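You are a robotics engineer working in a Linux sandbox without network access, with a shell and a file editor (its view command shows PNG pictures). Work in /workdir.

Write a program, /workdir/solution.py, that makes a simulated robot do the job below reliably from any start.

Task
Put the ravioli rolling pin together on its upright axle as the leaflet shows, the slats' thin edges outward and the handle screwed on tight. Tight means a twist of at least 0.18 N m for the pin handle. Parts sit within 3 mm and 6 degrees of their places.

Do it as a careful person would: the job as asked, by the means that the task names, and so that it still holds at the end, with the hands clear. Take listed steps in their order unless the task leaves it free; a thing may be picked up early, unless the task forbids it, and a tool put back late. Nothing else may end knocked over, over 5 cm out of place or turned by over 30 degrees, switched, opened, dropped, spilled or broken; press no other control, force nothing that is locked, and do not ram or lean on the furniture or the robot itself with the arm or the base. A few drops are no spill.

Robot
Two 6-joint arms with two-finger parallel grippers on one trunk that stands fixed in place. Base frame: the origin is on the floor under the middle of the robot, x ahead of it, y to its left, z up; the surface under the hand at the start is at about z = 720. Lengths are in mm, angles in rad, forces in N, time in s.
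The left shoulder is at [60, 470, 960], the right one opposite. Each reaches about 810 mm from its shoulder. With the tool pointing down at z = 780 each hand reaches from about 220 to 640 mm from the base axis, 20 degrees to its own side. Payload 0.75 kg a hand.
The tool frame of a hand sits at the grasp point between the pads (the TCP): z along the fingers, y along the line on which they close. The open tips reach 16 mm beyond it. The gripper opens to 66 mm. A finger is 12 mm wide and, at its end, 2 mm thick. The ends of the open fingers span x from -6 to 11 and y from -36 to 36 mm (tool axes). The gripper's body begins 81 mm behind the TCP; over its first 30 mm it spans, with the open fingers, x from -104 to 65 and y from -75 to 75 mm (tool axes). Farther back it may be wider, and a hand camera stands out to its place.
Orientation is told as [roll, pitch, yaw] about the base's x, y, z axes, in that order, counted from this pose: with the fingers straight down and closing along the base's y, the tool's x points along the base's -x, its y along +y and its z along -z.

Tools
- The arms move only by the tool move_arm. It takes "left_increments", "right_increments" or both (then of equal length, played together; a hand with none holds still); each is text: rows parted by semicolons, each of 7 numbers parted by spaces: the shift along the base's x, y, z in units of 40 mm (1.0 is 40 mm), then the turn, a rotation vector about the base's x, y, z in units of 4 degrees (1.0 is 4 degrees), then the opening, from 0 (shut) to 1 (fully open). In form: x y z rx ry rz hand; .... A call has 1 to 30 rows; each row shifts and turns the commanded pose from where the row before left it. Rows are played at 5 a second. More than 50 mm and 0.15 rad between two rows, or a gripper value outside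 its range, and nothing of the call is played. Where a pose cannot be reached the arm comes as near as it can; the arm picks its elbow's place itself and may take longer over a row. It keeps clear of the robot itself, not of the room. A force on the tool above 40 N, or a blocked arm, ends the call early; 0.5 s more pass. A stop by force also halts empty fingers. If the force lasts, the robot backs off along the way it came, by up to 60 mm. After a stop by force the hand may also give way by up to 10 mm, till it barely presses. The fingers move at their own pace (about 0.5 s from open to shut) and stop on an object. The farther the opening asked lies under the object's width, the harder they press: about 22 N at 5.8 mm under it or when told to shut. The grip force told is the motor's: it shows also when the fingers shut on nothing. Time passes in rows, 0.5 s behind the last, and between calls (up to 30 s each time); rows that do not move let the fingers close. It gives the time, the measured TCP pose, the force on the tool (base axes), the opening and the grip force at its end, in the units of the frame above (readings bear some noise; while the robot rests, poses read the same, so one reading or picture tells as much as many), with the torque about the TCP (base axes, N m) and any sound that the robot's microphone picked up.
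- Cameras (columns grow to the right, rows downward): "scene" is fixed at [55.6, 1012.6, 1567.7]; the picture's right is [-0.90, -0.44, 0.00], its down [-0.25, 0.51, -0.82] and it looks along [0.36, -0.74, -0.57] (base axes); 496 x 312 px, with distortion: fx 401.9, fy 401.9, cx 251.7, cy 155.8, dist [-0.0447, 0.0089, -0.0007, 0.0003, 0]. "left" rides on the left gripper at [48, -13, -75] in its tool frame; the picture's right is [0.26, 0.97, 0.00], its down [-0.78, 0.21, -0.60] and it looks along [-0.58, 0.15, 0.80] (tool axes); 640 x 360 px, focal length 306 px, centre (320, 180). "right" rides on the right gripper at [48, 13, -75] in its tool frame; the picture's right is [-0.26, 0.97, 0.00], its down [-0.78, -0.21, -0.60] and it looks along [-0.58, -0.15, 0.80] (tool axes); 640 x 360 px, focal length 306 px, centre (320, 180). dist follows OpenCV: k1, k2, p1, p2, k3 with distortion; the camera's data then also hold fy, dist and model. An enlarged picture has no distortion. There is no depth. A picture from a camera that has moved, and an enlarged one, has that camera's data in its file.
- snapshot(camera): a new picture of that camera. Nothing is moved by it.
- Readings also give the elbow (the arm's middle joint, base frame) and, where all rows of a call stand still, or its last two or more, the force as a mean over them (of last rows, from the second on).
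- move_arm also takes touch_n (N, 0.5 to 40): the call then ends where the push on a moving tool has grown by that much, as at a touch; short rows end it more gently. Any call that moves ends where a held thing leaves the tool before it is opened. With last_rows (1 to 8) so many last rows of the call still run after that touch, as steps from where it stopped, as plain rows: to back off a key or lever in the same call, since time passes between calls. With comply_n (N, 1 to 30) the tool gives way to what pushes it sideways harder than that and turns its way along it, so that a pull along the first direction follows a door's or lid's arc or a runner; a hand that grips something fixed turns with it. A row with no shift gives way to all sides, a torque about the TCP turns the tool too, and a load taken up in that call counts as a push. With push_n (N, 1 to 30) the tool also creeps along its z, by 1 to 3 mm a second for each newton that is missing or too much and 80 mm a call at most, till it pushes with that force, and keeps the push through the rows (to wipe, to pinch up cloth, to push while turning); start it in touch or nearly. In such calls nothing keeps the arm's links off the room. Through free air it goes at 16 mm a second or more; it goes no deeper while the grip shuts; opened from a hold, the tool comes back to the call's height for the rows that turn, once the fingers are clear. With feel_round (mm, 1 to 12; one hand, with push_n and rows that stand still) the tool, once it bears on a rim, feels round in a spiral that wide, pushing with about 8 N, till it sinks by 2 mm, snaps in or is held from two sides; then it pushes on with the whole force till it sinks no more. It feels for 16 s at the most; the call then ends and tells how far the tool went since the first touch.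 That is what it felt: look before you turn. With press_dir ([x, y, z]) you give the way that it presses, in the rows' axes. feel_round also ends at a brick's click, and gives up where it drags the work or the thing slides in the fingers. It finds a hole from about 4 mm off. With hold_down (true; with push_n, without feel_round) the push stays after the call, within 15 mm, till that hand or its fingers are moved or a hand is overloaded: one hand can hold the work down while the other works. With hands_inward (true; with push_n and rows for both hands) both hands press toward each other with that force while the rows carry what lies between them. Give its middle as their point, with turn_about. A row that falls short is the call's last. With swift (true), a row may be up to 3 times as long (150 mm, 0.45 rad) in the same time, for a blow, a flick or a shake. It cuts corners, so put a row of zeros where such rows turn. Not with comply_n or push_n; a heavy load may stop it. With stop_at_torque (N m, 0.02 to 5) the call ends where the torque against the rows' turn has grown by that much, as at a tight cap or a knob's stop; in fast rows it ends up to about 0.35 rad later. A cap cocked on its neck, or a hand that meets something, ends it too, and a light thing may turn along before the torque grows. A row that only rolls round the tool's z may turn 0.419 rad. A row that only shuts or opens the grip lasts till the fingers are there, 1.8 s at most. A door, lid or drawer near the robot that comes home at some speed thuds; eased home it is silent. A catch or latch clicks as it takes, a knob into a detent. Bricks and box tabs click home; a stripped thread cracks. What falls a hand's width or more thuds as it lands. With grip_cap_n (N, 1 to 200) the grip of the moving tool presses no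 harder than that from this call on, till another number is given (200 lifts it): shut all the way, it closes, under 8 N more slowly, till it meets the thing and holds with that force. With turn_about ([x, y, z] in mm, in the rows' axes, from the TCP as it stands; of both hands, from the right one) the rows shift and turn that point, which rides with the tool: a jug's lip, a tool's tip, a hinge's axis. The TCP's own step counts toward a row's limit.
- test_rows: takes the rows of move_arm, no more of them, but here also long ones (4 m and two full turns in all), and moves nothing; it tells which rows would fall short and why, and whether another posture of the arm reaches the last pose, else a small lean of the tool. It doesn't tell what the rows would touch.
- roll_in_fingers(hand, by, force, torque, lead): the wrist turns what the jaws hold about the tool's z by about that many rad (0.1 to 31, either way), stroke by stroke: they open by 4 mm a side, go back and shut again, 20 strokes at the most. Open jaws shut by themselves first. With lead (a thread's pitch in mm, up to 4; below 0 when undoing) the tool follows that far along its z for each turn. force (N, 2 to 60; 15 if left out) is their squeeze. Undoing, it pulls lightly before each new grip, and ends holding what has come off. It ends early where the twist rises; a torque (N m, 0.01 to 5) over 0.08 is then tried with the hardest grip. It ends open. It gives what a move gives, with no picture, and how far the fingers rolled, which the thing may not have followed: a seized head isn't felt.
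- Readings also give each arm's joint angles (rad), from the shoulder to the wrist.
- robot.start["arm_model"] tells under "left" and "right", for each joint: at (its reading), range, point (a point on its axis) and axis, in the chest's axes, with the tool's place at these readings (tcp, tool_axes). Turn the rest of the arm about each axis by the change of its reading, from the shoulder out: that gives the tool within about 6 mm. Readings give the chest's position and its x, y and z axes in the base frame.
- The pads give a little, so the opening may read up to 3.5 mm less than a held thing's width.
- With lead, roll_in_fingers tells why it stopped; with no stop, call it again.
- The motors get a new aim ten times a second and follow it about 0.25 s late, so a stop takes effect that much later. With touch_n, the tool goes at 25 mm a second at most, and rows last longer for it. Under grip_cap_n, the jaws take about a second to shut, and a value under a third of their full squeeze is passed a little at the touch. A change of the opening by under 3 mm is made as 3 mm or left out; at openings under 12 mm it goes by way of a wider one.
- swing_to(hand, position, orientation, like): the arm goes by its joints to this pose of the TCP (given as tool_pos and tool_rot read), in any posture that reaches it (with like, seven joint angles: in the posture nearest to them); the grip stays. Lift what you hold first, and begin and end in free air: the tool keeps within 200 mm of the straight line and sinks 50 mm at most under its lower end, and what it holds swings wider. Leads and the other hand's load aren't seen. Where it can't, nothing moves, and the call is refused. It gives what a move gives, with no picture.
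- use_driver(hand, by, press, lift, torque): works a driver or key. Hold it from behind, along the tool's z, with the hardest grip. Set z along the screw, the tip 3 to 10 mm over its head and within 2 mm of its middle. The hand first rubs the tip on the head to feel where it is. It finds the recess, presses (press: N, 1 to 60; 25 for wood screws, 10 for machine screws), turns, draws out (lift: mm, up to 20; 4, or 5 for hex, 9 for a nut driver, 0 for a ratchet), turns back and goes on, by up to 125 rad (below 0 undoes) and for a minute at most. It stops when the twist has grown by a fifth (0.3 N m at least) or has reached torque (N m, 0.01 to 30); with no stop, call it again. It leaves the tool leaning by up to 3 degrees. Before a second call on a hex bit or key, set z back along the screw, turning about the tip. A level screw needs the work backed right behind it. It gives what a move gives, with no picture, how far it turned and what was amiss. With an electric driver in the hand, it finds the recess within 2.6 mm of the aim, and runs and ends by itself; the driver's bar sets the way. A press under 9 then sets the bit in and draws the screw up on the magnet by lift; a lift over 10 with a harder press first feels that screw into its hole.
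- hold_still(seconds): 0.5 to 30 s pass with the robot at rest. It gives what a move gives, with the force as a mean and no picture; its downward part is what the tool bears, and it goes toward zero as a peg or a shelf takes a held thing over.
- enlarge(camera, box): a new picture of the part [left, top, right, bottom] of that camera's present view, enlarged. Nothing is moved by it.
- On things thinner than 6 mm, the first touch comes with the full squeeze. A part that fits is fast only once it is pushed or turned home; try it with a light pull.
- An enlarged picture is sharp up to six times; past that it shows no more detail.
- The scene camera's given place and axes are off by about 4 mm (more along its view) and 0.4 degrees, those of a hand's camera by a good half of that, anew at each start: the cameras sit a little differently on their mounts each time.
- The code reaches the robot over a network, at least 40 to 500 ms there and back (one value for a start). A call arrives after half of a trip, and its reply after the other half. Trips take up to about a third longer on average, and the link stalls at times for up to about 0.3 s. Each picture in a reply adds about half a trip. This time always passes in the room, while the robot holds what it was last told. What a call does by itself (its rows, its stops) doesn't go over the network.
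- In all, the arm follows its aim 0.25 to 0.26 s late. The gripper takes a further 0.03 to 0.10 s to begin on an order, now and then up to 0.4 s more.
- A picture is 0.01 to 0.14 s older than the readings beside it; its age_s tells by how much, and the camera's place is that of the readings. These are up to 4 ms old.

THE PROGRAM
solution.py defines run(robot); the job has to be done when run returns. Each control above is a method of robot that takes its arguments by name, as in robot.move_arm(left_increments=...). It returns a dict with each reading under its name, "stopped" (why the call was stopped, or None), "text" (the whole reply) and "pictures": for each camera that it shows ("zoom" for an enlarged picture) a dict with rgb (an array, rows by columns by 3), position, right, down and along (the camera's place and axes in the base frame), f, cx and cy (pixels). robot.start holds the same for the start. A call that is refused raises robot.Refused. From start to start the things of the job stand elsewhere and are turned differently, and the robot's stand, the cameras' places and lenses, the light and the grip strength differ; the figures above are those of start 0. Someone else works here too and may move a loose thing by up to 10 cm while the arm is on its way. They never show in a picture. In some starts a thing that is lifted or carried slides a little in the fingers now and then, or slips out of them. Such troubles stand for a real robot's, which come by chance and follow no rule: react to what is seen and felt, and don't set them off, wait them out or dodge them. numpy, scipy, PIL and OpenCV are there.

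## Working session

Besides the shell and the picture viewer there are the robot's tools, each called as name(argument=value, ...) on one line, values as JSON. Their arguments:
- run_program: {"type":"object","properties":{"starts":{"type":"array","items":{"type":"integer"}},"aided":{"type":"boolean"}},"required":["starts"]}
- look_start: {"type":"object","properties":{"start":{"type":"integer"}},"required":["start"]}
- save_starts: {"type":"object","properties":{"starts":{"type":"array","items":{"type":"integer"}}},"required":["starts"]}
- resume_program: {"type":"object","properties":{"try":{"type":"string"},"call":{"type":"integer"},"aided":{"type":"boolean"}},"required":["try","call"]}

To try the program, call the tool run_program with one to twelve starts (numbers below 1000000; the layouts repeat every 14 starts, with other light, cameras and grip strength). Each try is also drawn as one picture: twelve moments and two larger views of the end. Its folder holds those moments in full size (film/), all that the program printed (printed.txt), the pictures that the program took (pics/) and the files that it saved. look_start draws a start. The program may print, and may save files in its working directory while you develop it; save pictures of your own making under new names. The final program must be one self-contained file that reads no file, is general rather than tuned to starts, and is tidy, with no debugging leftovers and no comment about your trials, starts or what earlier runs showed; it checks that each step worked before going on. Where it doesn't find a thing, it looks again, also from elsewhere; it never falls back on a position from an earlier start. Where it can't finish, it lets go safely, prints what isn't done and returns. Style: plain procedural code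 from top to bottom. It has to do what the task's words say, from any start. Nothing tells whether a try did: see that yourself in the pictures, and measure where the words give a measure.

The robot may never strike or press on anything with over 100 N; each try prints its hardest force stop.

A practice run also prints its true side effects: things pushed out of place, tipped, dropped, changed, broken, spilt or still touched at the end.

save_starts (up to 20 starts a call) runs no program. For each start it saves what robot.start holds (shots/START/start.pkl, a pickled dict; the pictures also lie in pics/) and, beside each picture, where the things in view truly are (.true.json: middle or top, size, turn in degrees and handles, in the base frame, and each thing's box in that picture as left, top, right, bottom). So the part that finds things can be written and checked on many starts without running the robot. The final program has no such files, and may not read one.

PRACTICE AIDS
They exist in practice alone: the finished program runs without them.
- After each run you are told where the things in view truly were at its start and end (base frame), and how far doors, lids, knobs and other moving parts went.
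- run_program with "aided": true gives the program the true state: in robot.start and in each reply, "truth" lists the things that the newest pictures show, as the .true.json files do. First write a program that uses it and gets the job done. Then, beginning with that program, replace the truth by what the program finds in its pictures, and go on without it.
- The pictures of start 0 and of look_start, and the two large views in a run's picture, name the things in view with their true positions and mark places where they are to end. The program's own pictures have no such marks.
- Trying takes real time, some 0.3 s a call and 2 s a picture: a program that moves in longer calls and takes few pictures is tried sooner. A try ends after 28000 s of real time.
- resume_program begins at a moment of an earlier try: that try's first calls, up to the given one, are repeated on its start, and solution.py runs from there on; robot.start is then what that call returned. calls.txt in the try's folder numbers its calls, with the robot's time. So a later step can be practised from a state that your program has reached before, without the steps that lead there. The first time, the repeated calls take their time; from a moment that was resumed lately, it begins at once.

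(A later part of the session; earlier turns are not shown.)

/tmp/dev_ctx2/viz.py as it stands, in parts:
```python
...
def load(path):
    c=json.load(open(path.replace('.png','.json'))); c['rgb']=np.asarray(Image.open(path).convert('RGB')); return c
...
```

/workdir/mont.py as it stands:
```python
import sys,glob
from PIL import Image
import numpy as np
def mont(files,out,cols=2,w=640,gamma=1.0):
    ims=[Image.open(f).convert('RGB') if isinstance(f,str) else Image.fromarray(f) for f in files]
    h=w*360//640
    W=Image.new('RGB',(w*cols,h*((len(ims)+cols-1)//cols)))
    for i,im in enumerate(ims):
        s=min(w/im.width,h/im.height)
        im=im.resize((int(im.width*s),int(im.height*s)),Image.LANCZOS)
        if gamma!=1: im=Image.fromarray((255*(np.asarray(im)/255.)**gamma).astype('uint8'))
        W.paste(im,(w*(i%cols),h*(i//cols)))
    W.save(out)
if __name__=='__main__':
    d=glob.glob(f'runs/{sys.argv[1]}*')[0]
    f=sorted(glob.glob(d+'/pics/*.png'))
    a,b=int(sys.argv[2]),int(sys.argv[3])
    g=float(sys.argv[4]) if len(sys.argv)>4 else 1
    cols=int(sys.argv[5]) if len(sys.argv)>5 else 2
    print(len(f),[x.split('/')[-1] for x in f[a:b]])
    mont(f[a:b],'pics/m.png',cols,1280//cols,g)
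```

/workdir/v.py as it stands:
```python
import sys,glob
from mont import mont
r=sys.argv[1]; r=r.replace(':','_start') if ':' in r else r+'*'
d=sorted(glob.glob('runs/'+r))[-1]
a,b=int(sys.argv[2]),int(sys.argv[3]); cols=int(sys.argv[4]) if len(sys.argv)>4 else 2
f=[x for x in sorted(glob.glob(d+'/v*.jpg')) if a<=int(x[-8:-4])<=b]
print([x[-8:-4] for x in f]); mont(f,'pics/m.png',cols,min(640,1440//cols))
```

View /workdir/pics/m.png

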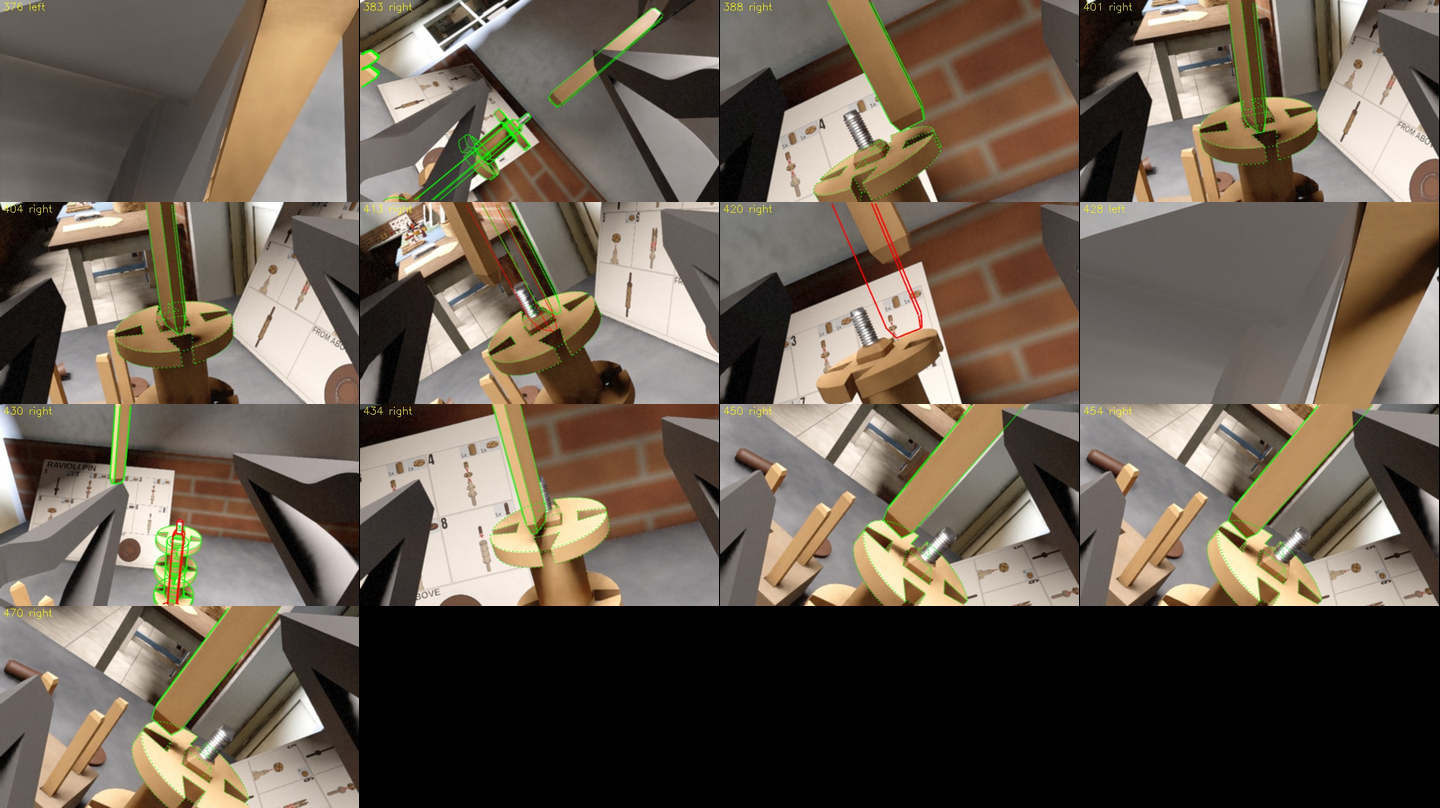

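```bash
cd /workdir && sed -n 305,336p runs/027_start11/say.txt | cut -c1-200; echo; sed -n 196,266p runs/027_start6/say.txt | cut -c1-180; python3 v.py 027:11 700 779 4
```

```text
[694 1094s]   settle 35.68 -> 1.39 in 3
[696 1096s] gap stud 6.50 33.20
[699 1103s]   settle 1.15 -> 1.15 in 0
[701 1105s] gap stud 6.50 32.70
[706 1113s]   obs l disc placed True share 0.92 186 [ 0.1 -0.7 -0.5] [ 0.   0.1 -5.2]
[706 1113s] direct slat 2.75 [385.3  44.3 723.4]
[711 1119s]   obs l slat loose False share 0.02 260 [-0.2  0.6  1.1] [0.1 0.  0. ]
[712 1122s] TROUBLE the slat is not where it was
[714 1123s] direct slat 2.75 [402.5 138.5 723.6]
[719 1132s]   settle 32.12 -> 1.93 in 1
[720 1132s]   obs l slat loose True share 0.85 345 [ 0.1 -0.8  0.7] [-0.  -0.1 -0.2]
[721 1134s]   settle 15.71 -> 1.88 in 1
[722 1134s]   obs l slat loose True share 0.83 322 [ 0.1 -0.8  0.1] [-0.  -0.1 -0.1]
[729 1145s]   settle 2.28 -> 0.81 in 7
[731 1148s] gap slat 12.20 33.00
[732 1151s] seat 1.83 52.91 [0.4 0.7 0.7 1.2 1.4 1.8]
[741 1162s]   obs r slat held True share 0.97 314 [ 2.3  4.  -4. ] [-0.2 -1.6  8.3]
[743 1167s]   settle 7.50 -> 2.04 in 1
[745 1168s]   obs r slat held True share 0.95 215 [-0.9  1.   3.1] [0.5 1.4 2.9]
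[745 1168s]   obs r disc placed True share 0.82 148 [ 0.  -0.5  1.8] [-0.  -0.3 -0.1]
[747 1172s]   settle 3.33 -> 1.14 in 2
[751 1177s]   obs r slat held True share 0.94 295 [-1.   2.3  1.3] [-0.4 -0.9  0.1]
[751 1177s]   obs r disc placed True share 0.82 156 [-1.  -0.9  0.6] [-0.1 -0.2 -0.3]
[761 1194s]   settle 1.93 -> 1.03 in 10
[762 1197s] dip 248 239 236.08 [ 0.4 -0.9  3.2 -0.2 -1.   0.7] [1.2, -0.5, -0.5]
[763 1202s] lower 148.91 151.76 [-1.   2.  -2.6  0.3 -0.2 -0.1] [5.1, -1.0, 7.3]
[768 1211s] pressed 55.12 [-2.1, 4.6, 27.3]
[778 1227s] search_axle slat 4.34 [np.float64(0.84), np.float64(0.86), np.float64(0.81), np.float64(0.76), np.float64(0.78), np.float64(0.69), np.float64(0.69), np.float64(0.63), np.float64(0.64), np.
[778 1227s] TROUBLE the slat hangs over its place
[779 1230s] direct slat 0.00 [513.4  64.5 897.1]
[779 1230s] TROUBLE no hand can reach the slat
[779 1230s] direct slat 0.00 [513.4  64.5 897.1]

[490 665s]   settle 34.26 -> 0.71 in 3
[491 665s]   obs l slat stored True share 0.92 176 [ 0.3  0.4 -0.6] [ 0.  -0.2  0.1]
[492 666s]   settle 14.14 -> 1.61 in 1
[493 666s]   obs l slat stored True share 0.90 174 [ 0.1  0.5 -0.4] [ 0.1 -0.   0.1]
[495 670s]   settle 3.07 -> 0.50 in 2
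[498 675s] gap slat 12.30 28.00
[504 687s] dragged [-30.   23.3   0. ] [-20.1  18.2   8.9] 0 dis[0,-5,0] sle[0,-5,1] dis[0,-4,0] sle[0,-5,0] dis[0,-5,0] sle[0,-5,1] dis[0,-4,0] sla[1,-4,0] sla[1,-5,0] sla[1,-4,0]
[504 687s] direct slat 2.84 [483.5 194.5 803.7]
[510 696s]   settle 34.75 -> 1.01 in 1
[511 696s]   obs l slat stored True share 0.81 267 [-0.   0.7 -0.3] [ 0.1 -0.  -0.6]
[512 697s]   settle 13.00 -> 0.57 in 1
[513 697s]   obs l slat stored True share 0.85 268 [ 0.2  0.4 -0.1] [ 0.  -0.  -0.1]
[520 708s]   settle 2.34 -> 0.82 in 7
[522 710s] gap slat 12.30 28.00
[523 714s] seat 1.90 35.27 [0.5 0.7 0.7 1.1 1.2 1.9]
[529 720s]   obs r slat held False share 0.09 316 [ 0.1 -3.9 -0.2] [ 1.7  0.8 -0.1]
[529 720s]   obs r axle fixed False share 0.46 52 [-0.1  0.   0.1] [-0.1  0.1 -0.1]
[531 724s]   settle 7.70 -> 1.98 in 1
[534 728s]   obs r slat held False share 0.27 197 [ 2.6  3.6 -1. ] [-0.  -2.   0.6]
[534 728s]   obs r slat held False share 0.39 285 [-0.6 12.4  2. ] [  0.4   1.3 -11.4]
[534 728s]   obs r slat held False share 0.31 210 [ -4.6 -13.3   6.1] [-18.6   9.2  19.5]
[534 728s] TROUBLE at the axle the slat is not to be seen in the fingers
[534 728s] TROUBLE the slat is not to be seen in the fingers
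[536 731s] seat 1.90 35.27 [0.5 0.6 0.7 1.1 1.2 1.9]
[540 734s]   obs r slat held True share 0.54 352 [ -9.2 -24.3   0.2] [-19.5   7.5  15.3]
[540 734s]   obs r axle fixed False share 0.34 32 [-0.  -0.   0.1] [-0.1  0.1  0. ]
[540 734s]   obs r slat stored False share 0.12 40 [-2.7 -1.6  0.3] [ 0.1 -0.1  1. ]
[542 740s]   settle 8.17 -> 1.02 in 1
[544 741s]   obs r slat held True share 0.49 328 [-11.1  -2.1  -7.4] [-0.4  4.2 -3.5]
[544 741s]   obs r disc placed True share 0.80 158 [-0.1 -0.  -0.2] [-0.1 -0.1  0.4]
[545 743s]   settle 16.82 -> 1.16 in 1
[550 749s]   obs r slat held True share 0.48 499 [-3.5  0.   6.4] [-0.4 -0.6 -0.1]
[550 749s]   obs r disc placed True share 0.88 186 [ 0.6  2.3 -4.4] [0.6 0.2 0.7]
[552 752s]   settle 4.40 -> 0.68 in 2
[553 752s]   obs r slat held False share 0.30 274 [ 0.4 -0.7  0.1] [-0.4 -0.1 -0.1]
[553 752s]   obs r slat held True share 0.57 477 [10.1 -7.6  1.8] [-5.3 -7.8 -1.5]
[553 752s]   obs r disc placed True share 0.90 193 [ 0.2  0.  -0.1] [ 0.  -0.1  0.3]
[554 755s]   settle 26.33 -> 0.31 in 1
[555 755s]   obs r slat held True share 0.67 272 [1.3 2.8 0.6] [ 1.5 -0.  -2.3]
[555 755s]   obs r disc placed True share 0.91 184 [ 0.1 -0.1 -0. ] [ 0.  -0.1  0.2]
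[557 758s]   settle 4.60 -> 1.07 in 2
[558 758s]   obs r slat held True share 0.80 519 [-0.2 -0.1  0.9] [-0.6  0.2 -1.7]
[558 758s]   obs r disc placed True share 0.91 185 [ 0.2  0.  -0.4] [0.1 0.  0.2]
[561 763s]   settle 2.53 -> 0.89 in 3
[562 765s] dip 248 239 240.08 [ 0.4 -0.1 -1.3  0.2 -0.3  0.4] [4.7, -3.1, 2.2]
[563 771s] lower 131.27 129.31 [ 0.   0.9  1.8  0.  -0.   0.1] [0.1, 0.0, 3.2]
[568 779s] pressed 18.54 [-11.2, 5.8, 12.2]
[575 790s]   obs l slat stored False share 0.00 212 [-0.  -0.2  0. ] [-0.   0.   0.1]
[575 790s]   obs l slat stored False share 0.00 331 [ 0.  -0.5  0. ] [ 0.  -0.  -0.1]
[575 790s]   obs l holder fixed False share 0.00 312 [-0. -0. -0.] [ 0.  0. -0.]
[579 796s]   obs r slat stored False share 0.35 43 [ 7.5  5.2 -1.3] [-0.4  0.3 -3.5]
[579 796s]   obs r holder fixed False share 0.09 66 [2.6 2.4 0.3] [-0.1  0.1  0.5]
[579 796s] TROUBLE the slat is not on the axle
[585 806s]   obs l slat stored False share 0.11 104 [ 1.3 -1.9  0.1] [ 0.1  0.  -0.9]
[585 806s]   obs l slat stored False share 0.09 35 [ 1.8 -5.3  0.2] [-0.1  0.1  0.9]
[585 806s]   obs l holder fixed False share 0.02 170 [0.  0.9 0. ] [-0.   0.  -0.2]
[588 810s]   obs l holder fixed False share 0.02 243 [-0.1 -0.1 -0. ] [ 0. -0.  0.]
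[588 810s]   obs l slat stored False share 0.00 182 [ 0. -0. -0.] [-0.  0. -0.]
[588 810s]   obs l slat stored False share 0.13 181 [-6.1  5.4 -0.1] [-0.1 -0.1  3.3]
[588 810s]   obs l slat stored False share 0.00 181 [ 0.1 -0.  -0. ] [0. 0. 0.]
[591 814s]   obs l slat stored False share 0.09 170 [ 2.4 -2.1 -0. ] [ 0.   0.2 -1. ]
[591 814s]   obs l slat stored False share 0.00 187 [ 0.2  0.5 -0. ] [-0.   0.  -0.2]
[591 814s]   obs l holder fixed False share 0.02 114 [0.2 0.5 0. ] [-0.   0.  -0.2]
[591 814s] direct slat 2.84 [446.6 122.8 803.7]
[598 826s]   obs l slat stored False share 0.12 177 [ 2.9 -1.  -0. ] [ 0.   0.1 -1.1]
[598 826s]   obs l slat stored False share 0.02 85 [-0.7 -0.8  0. ] [-0.  -0.   0.3]
[598 826s]   obs l holder fixed False share 0.06 234 [1.  0.7 0. ] [ 0.  -0.  -1.1]
[598 826s]   obs l slat stored False share 0.00 307 [0.4 0.8 0. ] [-0.   0.   0.3]
[599 828s] TROUBLE the slat is not where it was
[615 845s]   obs l slat loose False share 0.07 260 [-0.2  0.6  0.1] [-0. -0. -0.]
[673 909s] TROUBLE no slat is to be found
['0706', '0711', '0714', '0717', '0720', '0722', '0737', '0741', '0745', '0751', '0775', '0778']
```

View /workdir/pics/m.png

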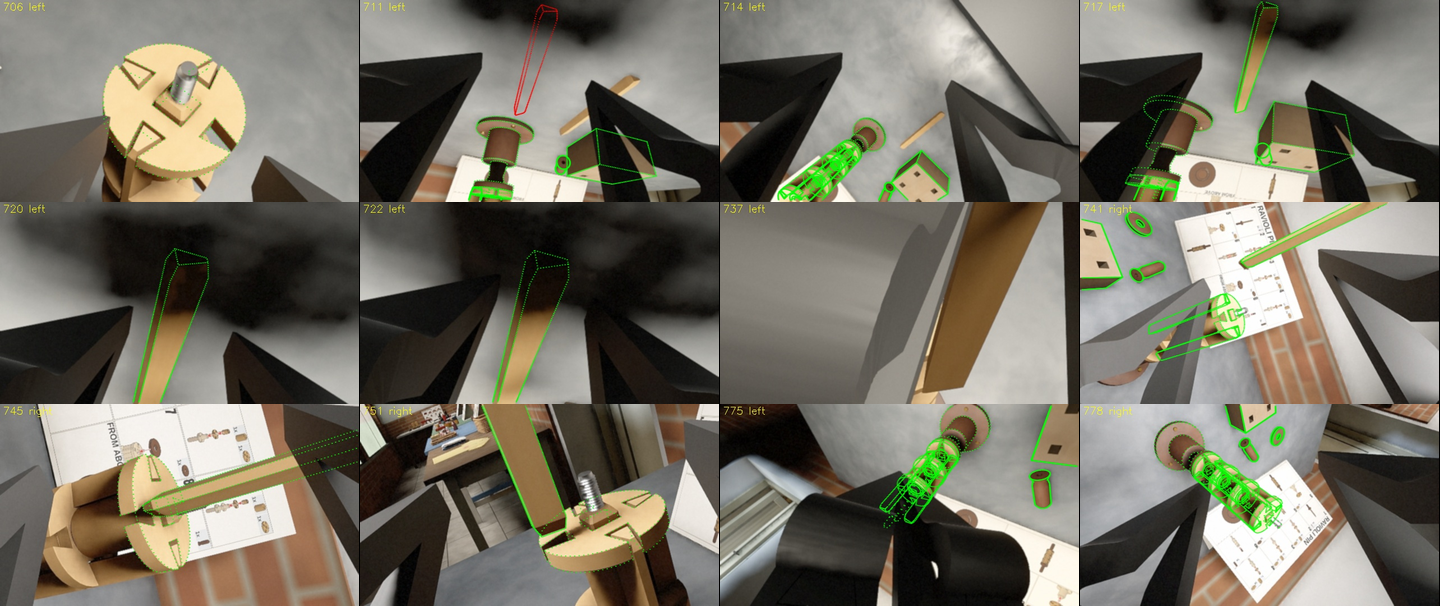

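```bash
cd /workdir && python3 v.py 027:6 489 545 4; python3 - <<'E'
import pickle,numpy as np
np.set_printoptions(precision=1,suppress=True,linewidth=200)
for s,a,b in ((6,496,528),):
    log=pickle.load(open(f'runs/027_start{s}/log.pkl','rb'))
    for n,name,k,r in log:
        if a<=n<=b and 'left_tool_pos' in r:
            tr=[(t['name'][:6],t['centre'],t.get('yaw'),t.get('tilt')) for t in r.get('truth',[]) if t['name'] in('slat holder',)]
            print(n,name,r['t'],r['left_tool_pos'],r['left_force'],r['left_finger_gap'],tr)
E
```

```text
['0491', '0493', '0504', '0508', '0511', '0513', '0526', '0529', '0534', '0538', '0540', '0544']
496 move_arm 673.0 [502.9, 184.2, 799.6] [-6.7, 2.8, 4.7] 34.1 [('slat h', [485.0, 144.0, 747.0], -81.0, 0)]
497 move_arm 674.2 [503.3, 184.1, 799.4] [-7.0, 2.5, 3.0] 12.3 [('slat h', [485.0, 144.0, 747.0], -81.0, 0)]
498 move_arm 675.2 [503.4, 184.0, 799.4] [-6.4, 2.4, 4.1] 12.3 [('slat h', [485.0, 144.0, 747.0], -81.0, 0)]
499 move_arm 678.3 [476.2, 207.0, 800.9] [8.1, -3.3, -5.8] 12.3 [('slat h', [464.0, 163.0, 747.0], -72.0, 0)]
500 move_arm 679.3 [476.2, 207.0, 800.9] [-7.1, 1.2, 2.0] 12.3 [('slat h', [464.0, 163.0, 747.0], -72.0, 0)]
501 move_arm 680.5 [476.2, 207.2, 800.8] [-5.5, 1.5, 1.6] 34.5 [('slat h', [464.0, 163.0, 747.0], -72.0, 0)]
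502 move_arm 685.6 [478.0, 208.0, 918.3] [-0.2, -1.3, -5.8] 34.5 [('slat h', [464.0, 163.0, 747.0], -72.0, 0)]
503 move_arm 686.8 [478.5, 207.6, 919.8] [4.7, -2.1, -2.3] 66.0 [('slat h', [464.0, 163.0, 747.0], -72.0, 0)]
505 swing_to 688.8 [477.4, 206.4, 953.7] [8.3, -2.0, -2.7] 66.0 [('slat h', [464.0, 163.0, 747.0], -72.0, 0)]
506 move_arm 689.8 [477.4, 206.4, 954.1] [8.3, -2.7, -2.8] 66.0 [('slat h', [464.0, 163.0, 747.0], -72.0, 0)]
507 move_arm 691.9 [476.2, 206.2, 915.3] [2.8, 0.3, 2.7] 66.0 [('slat h', [464.0, 163.0, 747.0], -72.0, 0)]
509 move_arm 693.6 [475.5, 206.5, 914.7] [3.0, -0.1, 2.5] 34.1 [('slat h', [464.0, 163.0, 747.0], -72.0, 0)]
510 move_arm 695.5 [475.1, 205.8, 879.4] [-6.6, 1.2, 3.7] 34.1 [('slat h', [464.0, 163.0, 747.0], -72.0, 0)]
512 move_arm 697.2 [475.8, 205.5, 866.8] [-7.1, 0.4, 3.8] 34.1 [('slat h', [464.0, 163.0, 747.0], -72.0, 0)]
514 move_arm 698.9 [475.3, 205.2, 863.3] [0.7, -0.3, -2.2] 34.1 [('slat h', [464.0, 163.0, 747.0], -72.0, 0)]
515 move_arm 700.3 [475.9, 204.4, 865.6] [0.3, -0.8, -0.9] 34.1 [('slat h', [464.0, 163.0, 747.0], -72.0, 0)]
516 move_arm 701.7 [475.6, 204.4, 865.7] [1.4, 0.5, -1.5] 34.1 [('slat h', [464.0, 163.0, 747.0], -72.0, 0)]
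517 move_arm 703.2 [474.5, 204.5, 863.2] [-1.3, 0.6, -1.0] 34.1 [('slat h', [464.0, 163.0, 747.0], -72.0, 0)]
518 move_arm 704.6 [475.7, 204.6, 863.5] [0.8, -0.1, -2.0] 34.1 [('slat h', [464.0, 163.0, 747.0], -72.0, 0)]
519 move_arm 706.0 [476.2, 206.1, 865.1] [2.9, 0.1, -1.7] 34.1 [('slat h', [464.0, 163.0, 747.0], -72.0, 0)]
520 move_arm 707.5 [475.6, 204.4, 865.0] [3.9, -0.3, -5.3] 34.1 [('slat h', [464.0, 163.0, 747.0], -72.0, 0)]
521 move_arm 708.7 [475.1, 204.6, 864.7] [1.9, -0.5, -0.7] 12.3 [('slat h', [464.0, 163.0, 748.0], -72.0, 0)]
522 move_arm 709.7 [475.1, 204.6, 864.7] [0.5, -1.0, 0.1] 12.3 [('slat h', [464.0, 163.0, 748.0], -72.0, 0)]
523 move_arm 713.8 [474.0, 205.4, 946.5] [-0.6, -0.6, -9.8] 12.3 [('slat h', [460.0, 171.0, 788.0], -72.0, 12)]
524 swing_to 715.0 [525.9, 215.2, 1010.1] [0.1, -1.0, -9.5] 12.3 [('slat h', [519.0, 176.0, 853.0], -69.0, 10)]
525 swing_to 716.7 [513.3, 72.6, 1134.9] [-12.9, 6.6, -8.5] 12.3 [('slat h', [494.0, 94.0, 977.0], -85.0, 30)]
527 swing_to 718.3 [513.1, 72.3, 1135.2] [-11.2, 6.3, -8.5] 12.3 [('slat h', [494.0, 94.0, 977.0], -86.0, 30)]
528 swing_to 719.7 [513.6, 72.1, 1136.8] [-7.7, 4.0, -4.8] 12.3 [('slat h', [577.0, 224.0, 805.0], -79.0, 56)]
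```

View /workdir/pics/m.png

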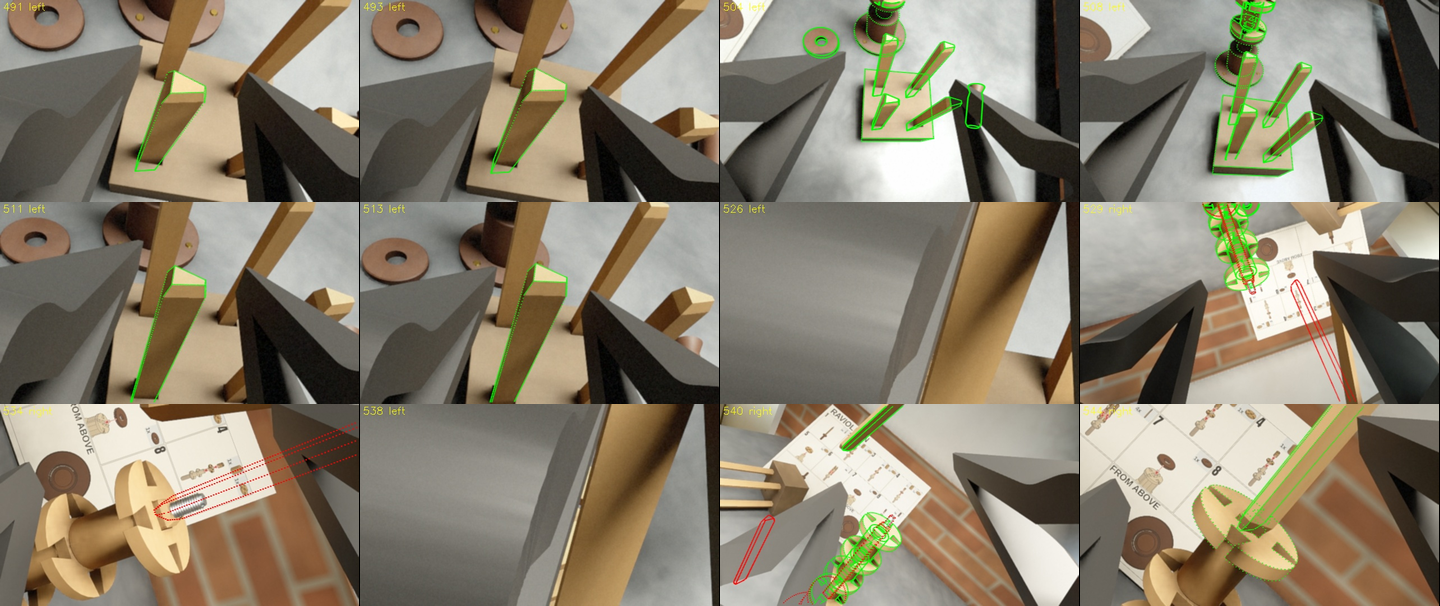

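```bash
cd /workdir && cat > dev/t22.py <<'E'
import pickle,sys,numpy as np
run=sys.argv[1]
for s in sys.argv[2:]:
    log=pickle.load(open(f'runs/{run}_start{s}/log.pkl','rb')); last=None; o=[]
    for n,name,k,r in log:
        for t in r.get('truth') or []:
            if t['name']=='slat holder':
                v=np.r_[t['centre'],t['yaw'],t['tilt']]
                if last is None or abs(v-last).max()>=1.5 or v[4]!=last[4]: o.append('%d:%s'%(n,','.join('%d'%x for x in v))); last=v
    print(s,' '.join(o[:22]))
E
python3 dev/t22.py 027 1 2 3 4 5 7 8 9 10 11 12; sed -n 196,215p runs/027_start10/say.txt | cut -c1-250; sed -n 283,300p runs/027_start10/say.txt | cut -c1-200
```

```text
1 1:512,167,747,-91,0 311:488,190,747,-81,0 615:486,190,747,-81,0
2 1:470,265,747,-105,0 728:468,266,747,-105,0
3 1:563,182,747,-111,0 412:538,201,747,-101,0 634:536,202,747,-101,0
4 1:536,196,747,-82,0 462:533,196,747,-80,0
5 1:488,157,747,-100,0 452:465,180,747,-90,0 546:461,185,747,-93,0
7 10:571,268,747,-111,0 403:544,263,747,-102,0 636:540,265,747,-103,0
8 1:494,196,747,-90,0 440:468,218,747,-81,0 540:466,219,747,-80,0
9 1:527,167,747,-127,0 422:522,167,747,-121,0 543:525,164,747,-118,0 703:523,164,747,-117,0
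10 1:508,201,747,-93,0 440:476,198,747,-114,0 458:475,196,748,-115,0 476:474,194,747,-115,0
11 1:505,230,747,-90,0 273:480,242,747,-81,0 449:478,242,747,-81,0
12 1:527,182,747,-56,0 281:504,199,747,-47,0
 [  0 100]
 [  0   0]]
[425 583s] facing [[ 99. 200.]
 [ 53. 100.]
 [ 30.   0.]
 [ 27. 300.]]
[425 583s]   obs l slat stored True share 0.99 171 [ 0.5 -0.1 -0.7] [ 0.1 -0.3 -0.3]
[425 583s] room 0.00 0.59 [-37.5  -5.9 -21.7]
[432 596s]   settle 36.03 -> 1.77 in 2
[433 596s]   obs l slat stored True share 0.92 176 [ 0.5  1.2 -0.7] [ 0.3 -0.2 -0. ]
[434 598s]   settle 15.70 -> 1.96 in 1
[435 598s]   obs l slat stored True share 0.95 176 [ 0.1  0.5 -0.5] [ 0.1 -0.1  0.1]
[436 600s]   settle 3.38 -> 0.63 in 1
[439 606s] gap slat 12.30 33.10
[445 620s] dragged [-37.5  -5.9 -21.7] [-32.3  -3.1 -21. ] 0 dis[-9,3,0] sle[-8,3,1] dis[-9,3,0] sle[-9,2,1] dis[-9,3,0] sle[-9,3,0] dis[-9,3,0] sla[-33,-49,-1] sla[-30,-46,0] sla[-10,3,-1] sla[-10,4,0] col[-9,-1,0] han[-10,4,0] hol[-9,4,0] axl[-9,3,
[445 620s] direct disc 0.88 [631.1  82.2 723.9]
[452 629s]   settle 30.99 -> 1.37 in 1
[453 629s]   obs l disc loose True share 0.97 209 [-0.4 -0.1  0.2] [-0.4 -0.  -0.1]
[464 646s]   settle 13.03 -> 6.75 in 11
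[465 646s]   obs l disc loose True share 0.90 167 [2.8 0.6 0.2] [-0.2 -0.1  0. ]
[668 921s]   obs r disc placed True share 0.84 163 [-0.4  0.   0.4] [-0.2 -0.2  0.3]
[668 921s]   settle 0.97 -> 0.97 in 0
[673 928s]   obs r slat held True share 0.98 266 [0.4 2.6 2.7] [ 0.2 -0.2 -0.9]
[673 928s]   obs r disc placed True share 0.82 146 [ 0.9  0.2 -1. ] [ 0.  -0.1 -0.1]
[675 932s]   settle 2.29 -> 0.28 in 2
[676 934s] dip 248 239 237.26 [-0.2  0.2  1.6 -0.4 -0.6  0.3] [-2.5, 1.1, -0.8]
[677 940s] lower 131.27 128.11 [ 0.4  1.1  3.  -0.1 -0.  -0.1] [1.6, -1.0, 3.7]
[682 948s] pressed 1.41 [2.1, 0.1, 5.6]
[684 950s] dis[-7,3,0] sle[-7,3,1] dis[-7,3,0] sle[-7,3,1] dis[-7,3,0] sle[-7,3,1] dis[-7,3,0] sla[45,-214,88] sla[-4,-188,88] sla[-6,4,1] sla[-7,3,0] col[-8,5,0] han[-9,6,0] axl[-8,4,0] hol[-9,4,0]
[684 950s] MARK part9
[698 970s]   settle 37.36 -> 0.46 in 5
[702 975s]   settle 34.48 -> 0.77 in 3
[704 978s] gap stud 6.40 32.60
[709 987s]   settle 3.14 -> 0.48 in 2
[711 990s] gap stud 6.40 33.00
[716 997s]   obs l disc placed True share 0.87 151 [ 0.7  0.3 -0.7] [ 0.2 -0.1 -1.9]
[756 1043s] TROUBLE no slat is to be found
[799 1092s] TROUBLE no slat is to be found
```

```bash
cd /workdir && sed -n 156,200p runs/027_start10/say.txt | cut -c1-200 | tr '\n' '~' | sed 's/~ \[/ [/g' | tr '~' '\n'; python3 v.py 027:10 404 430 4
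```

```text
[401 564s] STOPPED swing_to stopped (left hand): the held thing left the tool; the commanded pose is now the measured one
[401 564s] TROUBLE at the axle the disc slipped out of the fingers
[404 567s]   obs l collar loose False share 0.33 249 [-0.8  0.9 -0.1] [-0.1  0.1  0.3]
[407 571s] TROUBLE the disc is not on the axle
[412 577s] facing [[  0 300] [  0 200] [  0 100] [  0   0]]
[413 577s] facing [[  0 300] [  0 200] [  0 100] [  0   0]]
[414 577s] facing [[ 99. 200.] [ 52. 100.] [ 30.   0.] [  0. 300.]]
[414 577s]   obs l slat stored True share 0.99 109 [-0.4 -0.2 -0.2] [0.5 0.1 0.2]
[415 577s] facing [[  0 300] [  0 200] [  0 100] [  0   0]]
[418 580s] facing [[  0 300] [  0 200] [  0 100] [  0   0]]
[419 580s] facing [[  0 300] [  0 200] [  0 100] [  0   0]]
[420 580s] facing [[  0 300] [  0 200] [  0 100] [  0   0]]
[422 583s]   obs l collar loose False share 0.71 66 [ 0.1  3.8 -0.3] [0.  0.4 0.6]
[423 583s] facing [[  0 300] [  0 200] [  0 100] [  0   0]]
[424 583s] facing [[  0 300] [  0 200] [  0 100] [  0   0]]
[425 583s] facing [[ 99. 200.] [ 53. 100.] [ 30.   0.]
['0404', '0407', '0411', '0412', '0413', '0414', '0415', '0417', '0418', '0419', '0420', '0422', '0423', '0424', '0425', '0429']
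```

View /workdir/pics/m.png

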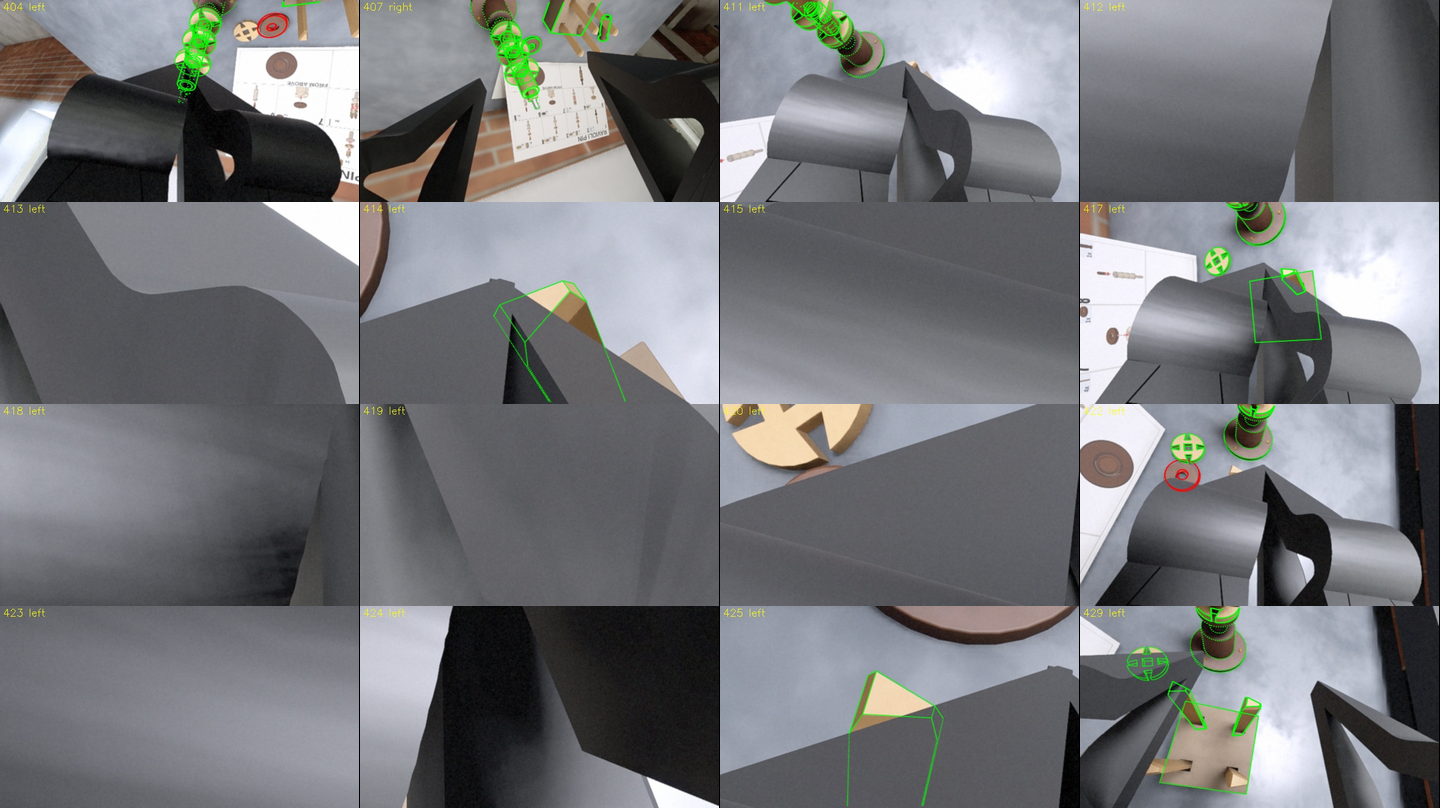

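```bash
cd /workdir && sed -n 326,342p runs/027_start7/say.txt | cut -c1-160; for s in 5 6; do sed -n 1,10p runs/027_start$s/say.txt | cut -c1-200; done; sed -n 330,362p runs/027_start1/say.txt | cut -c1-160; for s in 1 2 3 4 8 9 12; do grep 'twists\|handle lift\|dip 270' runs/027_start$s/say.txt | cut -c1-220 | sed 's/dis\[.*//'; done
```

```text
[744 1056s] dip 248 239 233.16 [-0.  -0.8  5.8 -0.5 -0.6  0.1] [9.0, -4.3, 2.1]
[745 1061s] lower 131.27 150.28 [ -4.2   8.3 -19.    1.3   0.2  -0.4] [5.3, -2.5, 13.0]
[748 1068s]   settle 7.84 -> 0.71 in 2
[750 1070s]   obs r slat held True share 0.94 286 [ 0.4 -4.8  0.7] [-1.5 -0.6  0.5]
[750 1070s]   obs r disc placed False share 0.11 139 [-0.2 -0.5 -1.2] [-0.2 -0.1 -0.5]
[753 1074s]   settle 4.51 -> 0.34 in 3
[758 1081s]   obs r slat held True share 0.96 269 [-0.2  2.2  0.1] [-1.3  0.2 -2.1]
[758 1081s]   obs r disc placed False share 0.18 145 [ 0.9  0.4 -0.2] [-0.  -0.  -1.2]
[765 1091s]   settle 1.75 -> 0.82 in 7
[766 1093s] dip 248 239 239.03 [-0.4  0.2 -0.  -0.5 -1.3  0.1] [5.5, -1.9, 0.9]
[767 1099s] lower 131.27 130.90 [0.5 1.2 0.4 0.  0.  0. ] [2.0, -0.7, 4.0]
[772 1107s] pressed 1.73 [2.0, -0.2, 4.7]
[774 1109s] dis[-6,11,2] sle[-6,10,2] dis[-5,10,2] sle[-5,10,2] dis[-6,10,2] sle[-6,10,2] dis[-6,10,2] sla[-5,11,2] sla[-5,10,2] sla[-5,11,2] sla[-6,9,2] col[-9
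[774 1109s] MARK part11
[774 1109s] TROUBLE no free way for the right arm
[774 1109s] TROUBLE no free way for the right arm
[774 1109s] TROUBLE no free way for the right arm
[20 36s]   obs r handle loose False share 0.43 260 [-0.3 -0.  -0.3] [-0.  0.  0.]
[33 53s] [] dis[6,2,0] sle[4,3,0] dis[6,4,0] sle[4,7,0] dis[9,3,0] sle[2,7,0] dis[7,4,0] sla[4,5,0] sla[4,5,0] sla[5,5,0] sla[4,6,0] col[2,6,0] han[5,6,0] axl[6,5,0] hol[4,5,0]
[37 56s]   obs r axle fixed True share 0.84 159 [-0.2 -0.1  0.8] [-0.   0.1 -0.7]
[43 64s]   obs l axle fixed False share 0.33 215 [0.2 0.1 0. ] [-0.3  0.2  0. ]
[43 64s] TROUBLE the cameras don't agree on the axle
[60 90s]   obs r collar loose False share 0.13 76 [-0.2  0.1  0.4] [-0.   0.1 -0. ]
[70 102s]   obs r handle loose False share 0.36 129 [ 0. -0. -0.] [-0. -0. -0.]
[70 102s] [] dis[7,3,0] sle[5,4,0] dis[8,4,0] sle[5,8,0] dis[10,4,0] sle[4,9,0] dis[8,4,0] sla[5,6,0] sla[5,6,0] sla[6,5,0] sla[5,7,0] col[3,7,0] han[6,8,0] axl[7,6,0] hol[6,6,0]
[73 104s]   obs r axle fixed True share 0.76 122 [-0.3 -0.2  0.6] [ 0.1 -0.1  0.7]
[79 111s]   obs l axle fixed True share 0.72 200 [-0.3  0.4  1.2] [-0.1 -0.2  0. ]
[27 44s] [] dis[1,-5,0] sle[6,-3,0] dis[1,-4,0] sle[5,-5,0] dis[3,-7,0] sle[3,-4,0] dis[1,-5,0] sla[3,-4,0] sla[3,-4,0] sla[3,-4,0] sla[2,-4,0] col[4,-5,0] han[2,-3,0] axl[2,-5,0] hol[3,-4,0]
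[31 47s]   obs r axle fixed True share 0.76 164 [-0.3 -0.1  0.2] [ 0.2 -0.2  0.5]
[37 54s]   obs l axle fixed False share 0.33 137 [-0.   0.2  0.2] [-0.3  0.2  0. ]
[37 54s] TROUBLE the cameras don't agree on the axle
[67 97s]   obs r disc loose False share 0.28 247 [-2.6  0.7 -2.1] [ 0.1  0.2 -0.2]
[67 97s]   obs r disc loose False share 0.01 255 [ 0.1 -0.3 -0. ] [-0.  -0.   0.1]
[93 125s] ['disc'] dis[86,77,0] sle[5,-4,0] dis[0,-4,0] sle[4,-6,0] dis[0,-8,0] sle[2,-3,0] dis[-1,-6,0] sla[2,-4,0] sla[2,-4,0] sla[2,-5,0] sla[1,-5,0] col[2,-5,0] han[1,-3,0] axl[1,-5,0] hol[2,-4,0]
[99 131s]   obs r axle fixed True share 0.73 291 [-0.3 -0.2  0.8] [-0.1  0.1  0.3]
[106 140s]   obs l axle fixed True share 0.72 416 [-0.1  0.2  0.5] [0.1 0.1 0.1]
[106 140s] home -0.52 dis[86,77,0] sle[5,-4,0] dis[0,-4,0] sle[4,-6,0] dis[0,-8,0] sle[2,-4,0] dis[0,-5,0] sla[2,-4,0] sla[2,-4,0] sla[2,-5,0] sla[1,-5,0] col[2,-5,0] han[1,-3,0] axl[1,-5,0] hol[2,-4,
[794 1179s] direct handle 3.38 [468.  297.6 733.3]
[803 1192s]   settle 33.96 -> 0.76 in 2
[804 1192s]   obs l handle loose True share 0.94 273 [-0.1 -0.1  0.5] [0.  0.2 0. ]
[805 1194s]   settle 14.70 -> 1.55 in 1
[806 1194s]   obs l handle loose True share 0.94 282 [0.2 0.  0. ] [ 0.1  0.2 -0. ]
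[810 1200s]   settle 3.19 -> 0.97 in 4
[812 1203s] gap handle 24.10 33.10
[814 1206s]   obs l handle held True share 0.92 232 [-0.3  0.1  0.5] [ 0.8  0.2 -0.3]
[814 1206s] seat 2.25 0.00 [ 1.   0.7  1.3 -1.8  1.1 -1.1]
[820 1215s]   settle 2.24 -> 2.24 in 0
[820 1215s] TROUBLE at the axle the right camera can't get a view
[820 1215s] TROUBLE the right camera can't get a view
[823 1218s]   obs l handle held True share 0.95 230 [-0. -0.  0.] [-0.1 -0.  -0.1]
[823 1218s] seat 2.25 0.00 [ 1.   0.7  1.3 -1.8  1.1 -1.1]
[826 1222s]   settle 1.81 -> 1.81 in 0
[829 1225s]   obs r handle held True share 0.98 252 [-1.  -1.1 -0.5] [ 0.4 -0.7  0.1]
[829 1225s]   obs r collar placed True share 0.96 122 [ 0.3 -0.2 -0.2] [-0.4  0.3  0. ]
[830 1227s]   settle 1.75 -> 0.68 in 1
[834 1231s]   obs r handle held True share 0.89 238 [-0.2 -1.1 -1.5] [-0.  -0.4 -0.1]
[834 1231s]   obs r collar placed True share 0.73 211 [-0.8 -0.  -0.7] [-0.3  0.4  0.1]
[839 1240s]   settle 1.39 -> 0.79 in 5
[840 1242s] dip 270 264 264.26 [ 0.1 -0.1 -0.3 -0.2 -0.2 -0.3] [2.0, -0.1, -1.1]
[844 1247s] dis[0,5,0] sle[-1,5,1] dis[-2,5,1] sle[-1,5,1] dis[-2,5,1] sle[-2,5,2] dis[-1,5,0] sla[-1,5,0] sla[0,5,0] sla[-1,5,1] sla[-2,5,1] col[-2,5,0] han[-2
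[844 1247s] MARK part13
[853 1259s]   settle 35.82 -> 1.00 in 2
[857 1265s]   settle 35.49 -> 1.36 in 3
[859 1268s] gap pin 56.80 33.10
[874 1290s]   settle 34.70 -> 0.81 in 7
[876 1292s]   settle 33.93 -> 1.48 in 1
[877 1298s] stroke 52 52.20 0.16 0.02 [ 2.4  0.1 -0. ]
[878 1305s] stroke 52 52.20 0.17 0.02 [3.  0.7 1. ]
[879 1312s] stroke 0 24.10 0.18 -0.08 [ 3.9  1.5 -0.4]
[880 1319s] stroke 0 24.50 0.26 -0.11 [ 3.7  1.8 -0.7]
[840 1242s] dip 270 264 264.26 [ 0.1 -0.1 -0.3 -0.2 -0.2 -0.3] [2.0, -0.1, -1.1]
[906 1501s] twists 27.53 [ 6. 12.  2. 10. 11. 10.  8. 12.  8. 13. 10.  8. 16. 14. 12. 10. 10. 13. 11.  8.  8. 15. 13. 24. 42. 47. 55. 52.]
[917 1515s] handle lift [True, True] 0.43 
[978 1501s] dip 270 264 264.69 [ 0.5  0.3 -0.7 -0.1 -0.2 -0. ] [2.4, -2.7, -0.3]
[1049 1821s] twists 26.83 [ 7.  4.  5.  5.  0.  6.  6.  4.  7.  5.  2.  3.  4.  3.  1. -2. -1.  2. -0.  1. -5.  1. -1.  8. 17. 18. 17.  7. 13. 18. 15.  9.  7. -0.  2.  5.  2.  4.]
[1059 1834s] handle lift [True, True] 0.47 
[1096 1919s] twists 1.49 [32. 27. 33. 31.]
[1107 1933s] handle lift [True, True] 0.97 
[857 1249s] dip 270 264 264.46 [-0.  -0.1 -0.5 -0.1  0.3  0.6] [4.7, -4.4, 0.3]
[912 1484s] twists 26.21 [ 8.  5.  8.  9. 10.  7.  6. 11.  7.  5.  5.  9.  5.  9.  8. 12. 10. 12. 10.  8. 11.  9. 15. 25. 25. 28. 30.]
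[923 1498s] handle lift [True, True] 1.28 
[760 1177s] dip 270 264 270.73 [-0.2  1.6 -6.7 -0.4  0.7 -0.1] [1.8, -3.8, 0.6]
[779 1206s] dip 270 264 271.07 [-1.3 -0.6 -7.1 -0.1  0.4 -0. ] [0.2, -1.6, 2.1]
[808 1252s] dip 270 264 276.56 [ -0.6   0.3 -12.6   0.    0.5  -0.9] [-3.8, 5.8, 6.3]
[816 1263s] dip 270 264 263.87 [-0.6 -1.9  0.1 -0.1 -0.1 -0.9] [-0.4, 1.2, 2.3]
[879 1528s] twists 26.82 [10.  6.  9.  9. 11. 11.  8.  8.  7.  8.  5. 12.  9. 10.  9.  8.  7.  9.  8. 12.  9.  8. 11. 20. 20. 28. 23.]
[889 1543s] handle lift [True, True] 0.96 
[884 1261s] dip 270 264 264.28 [ 0.1 -0.5 -0.3 -0.1 -0.1 -0.1] [-0.5, 1.3, -1.0]
[942 1509s] twists 25.22 [ 8.  4.  4.  6.  4.  6.  8.  6.  4.  5.  3.  5.  3.  5.  4.  9.  1.  5.  5.  9.  5. 10.  7. 19. 31. 29.]
[954 1524s] handle lift [True, True] 0.77 
[922 1322s] dip 270 264 264.47 [ 0.2 -0.5 -0.5 -0.  -0.4  0.3] [1.5, -1.4, 1.3]
[987 1563s] twists 25.95 [ 9.  9. 10.  8.  9.  9. 11.  7.  8. 11. 11. 12.  6.  8.  6. 11. 13.  7.  8.  7. 11. 11.  9. 28. 35. 41.]
[998 1577s] handle lift [True, True] 0.61 
[886 1220s] dip 270 264 263.65 [ 0.3  0.6  0.3 -0.2 -0.  -0. ] [5.7, -9.8, 3.1]
[976 1529s] twists 2.56 [19. 16. 18. 24.]
[987 1542s] handle lift [True, True] 1.18 
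```

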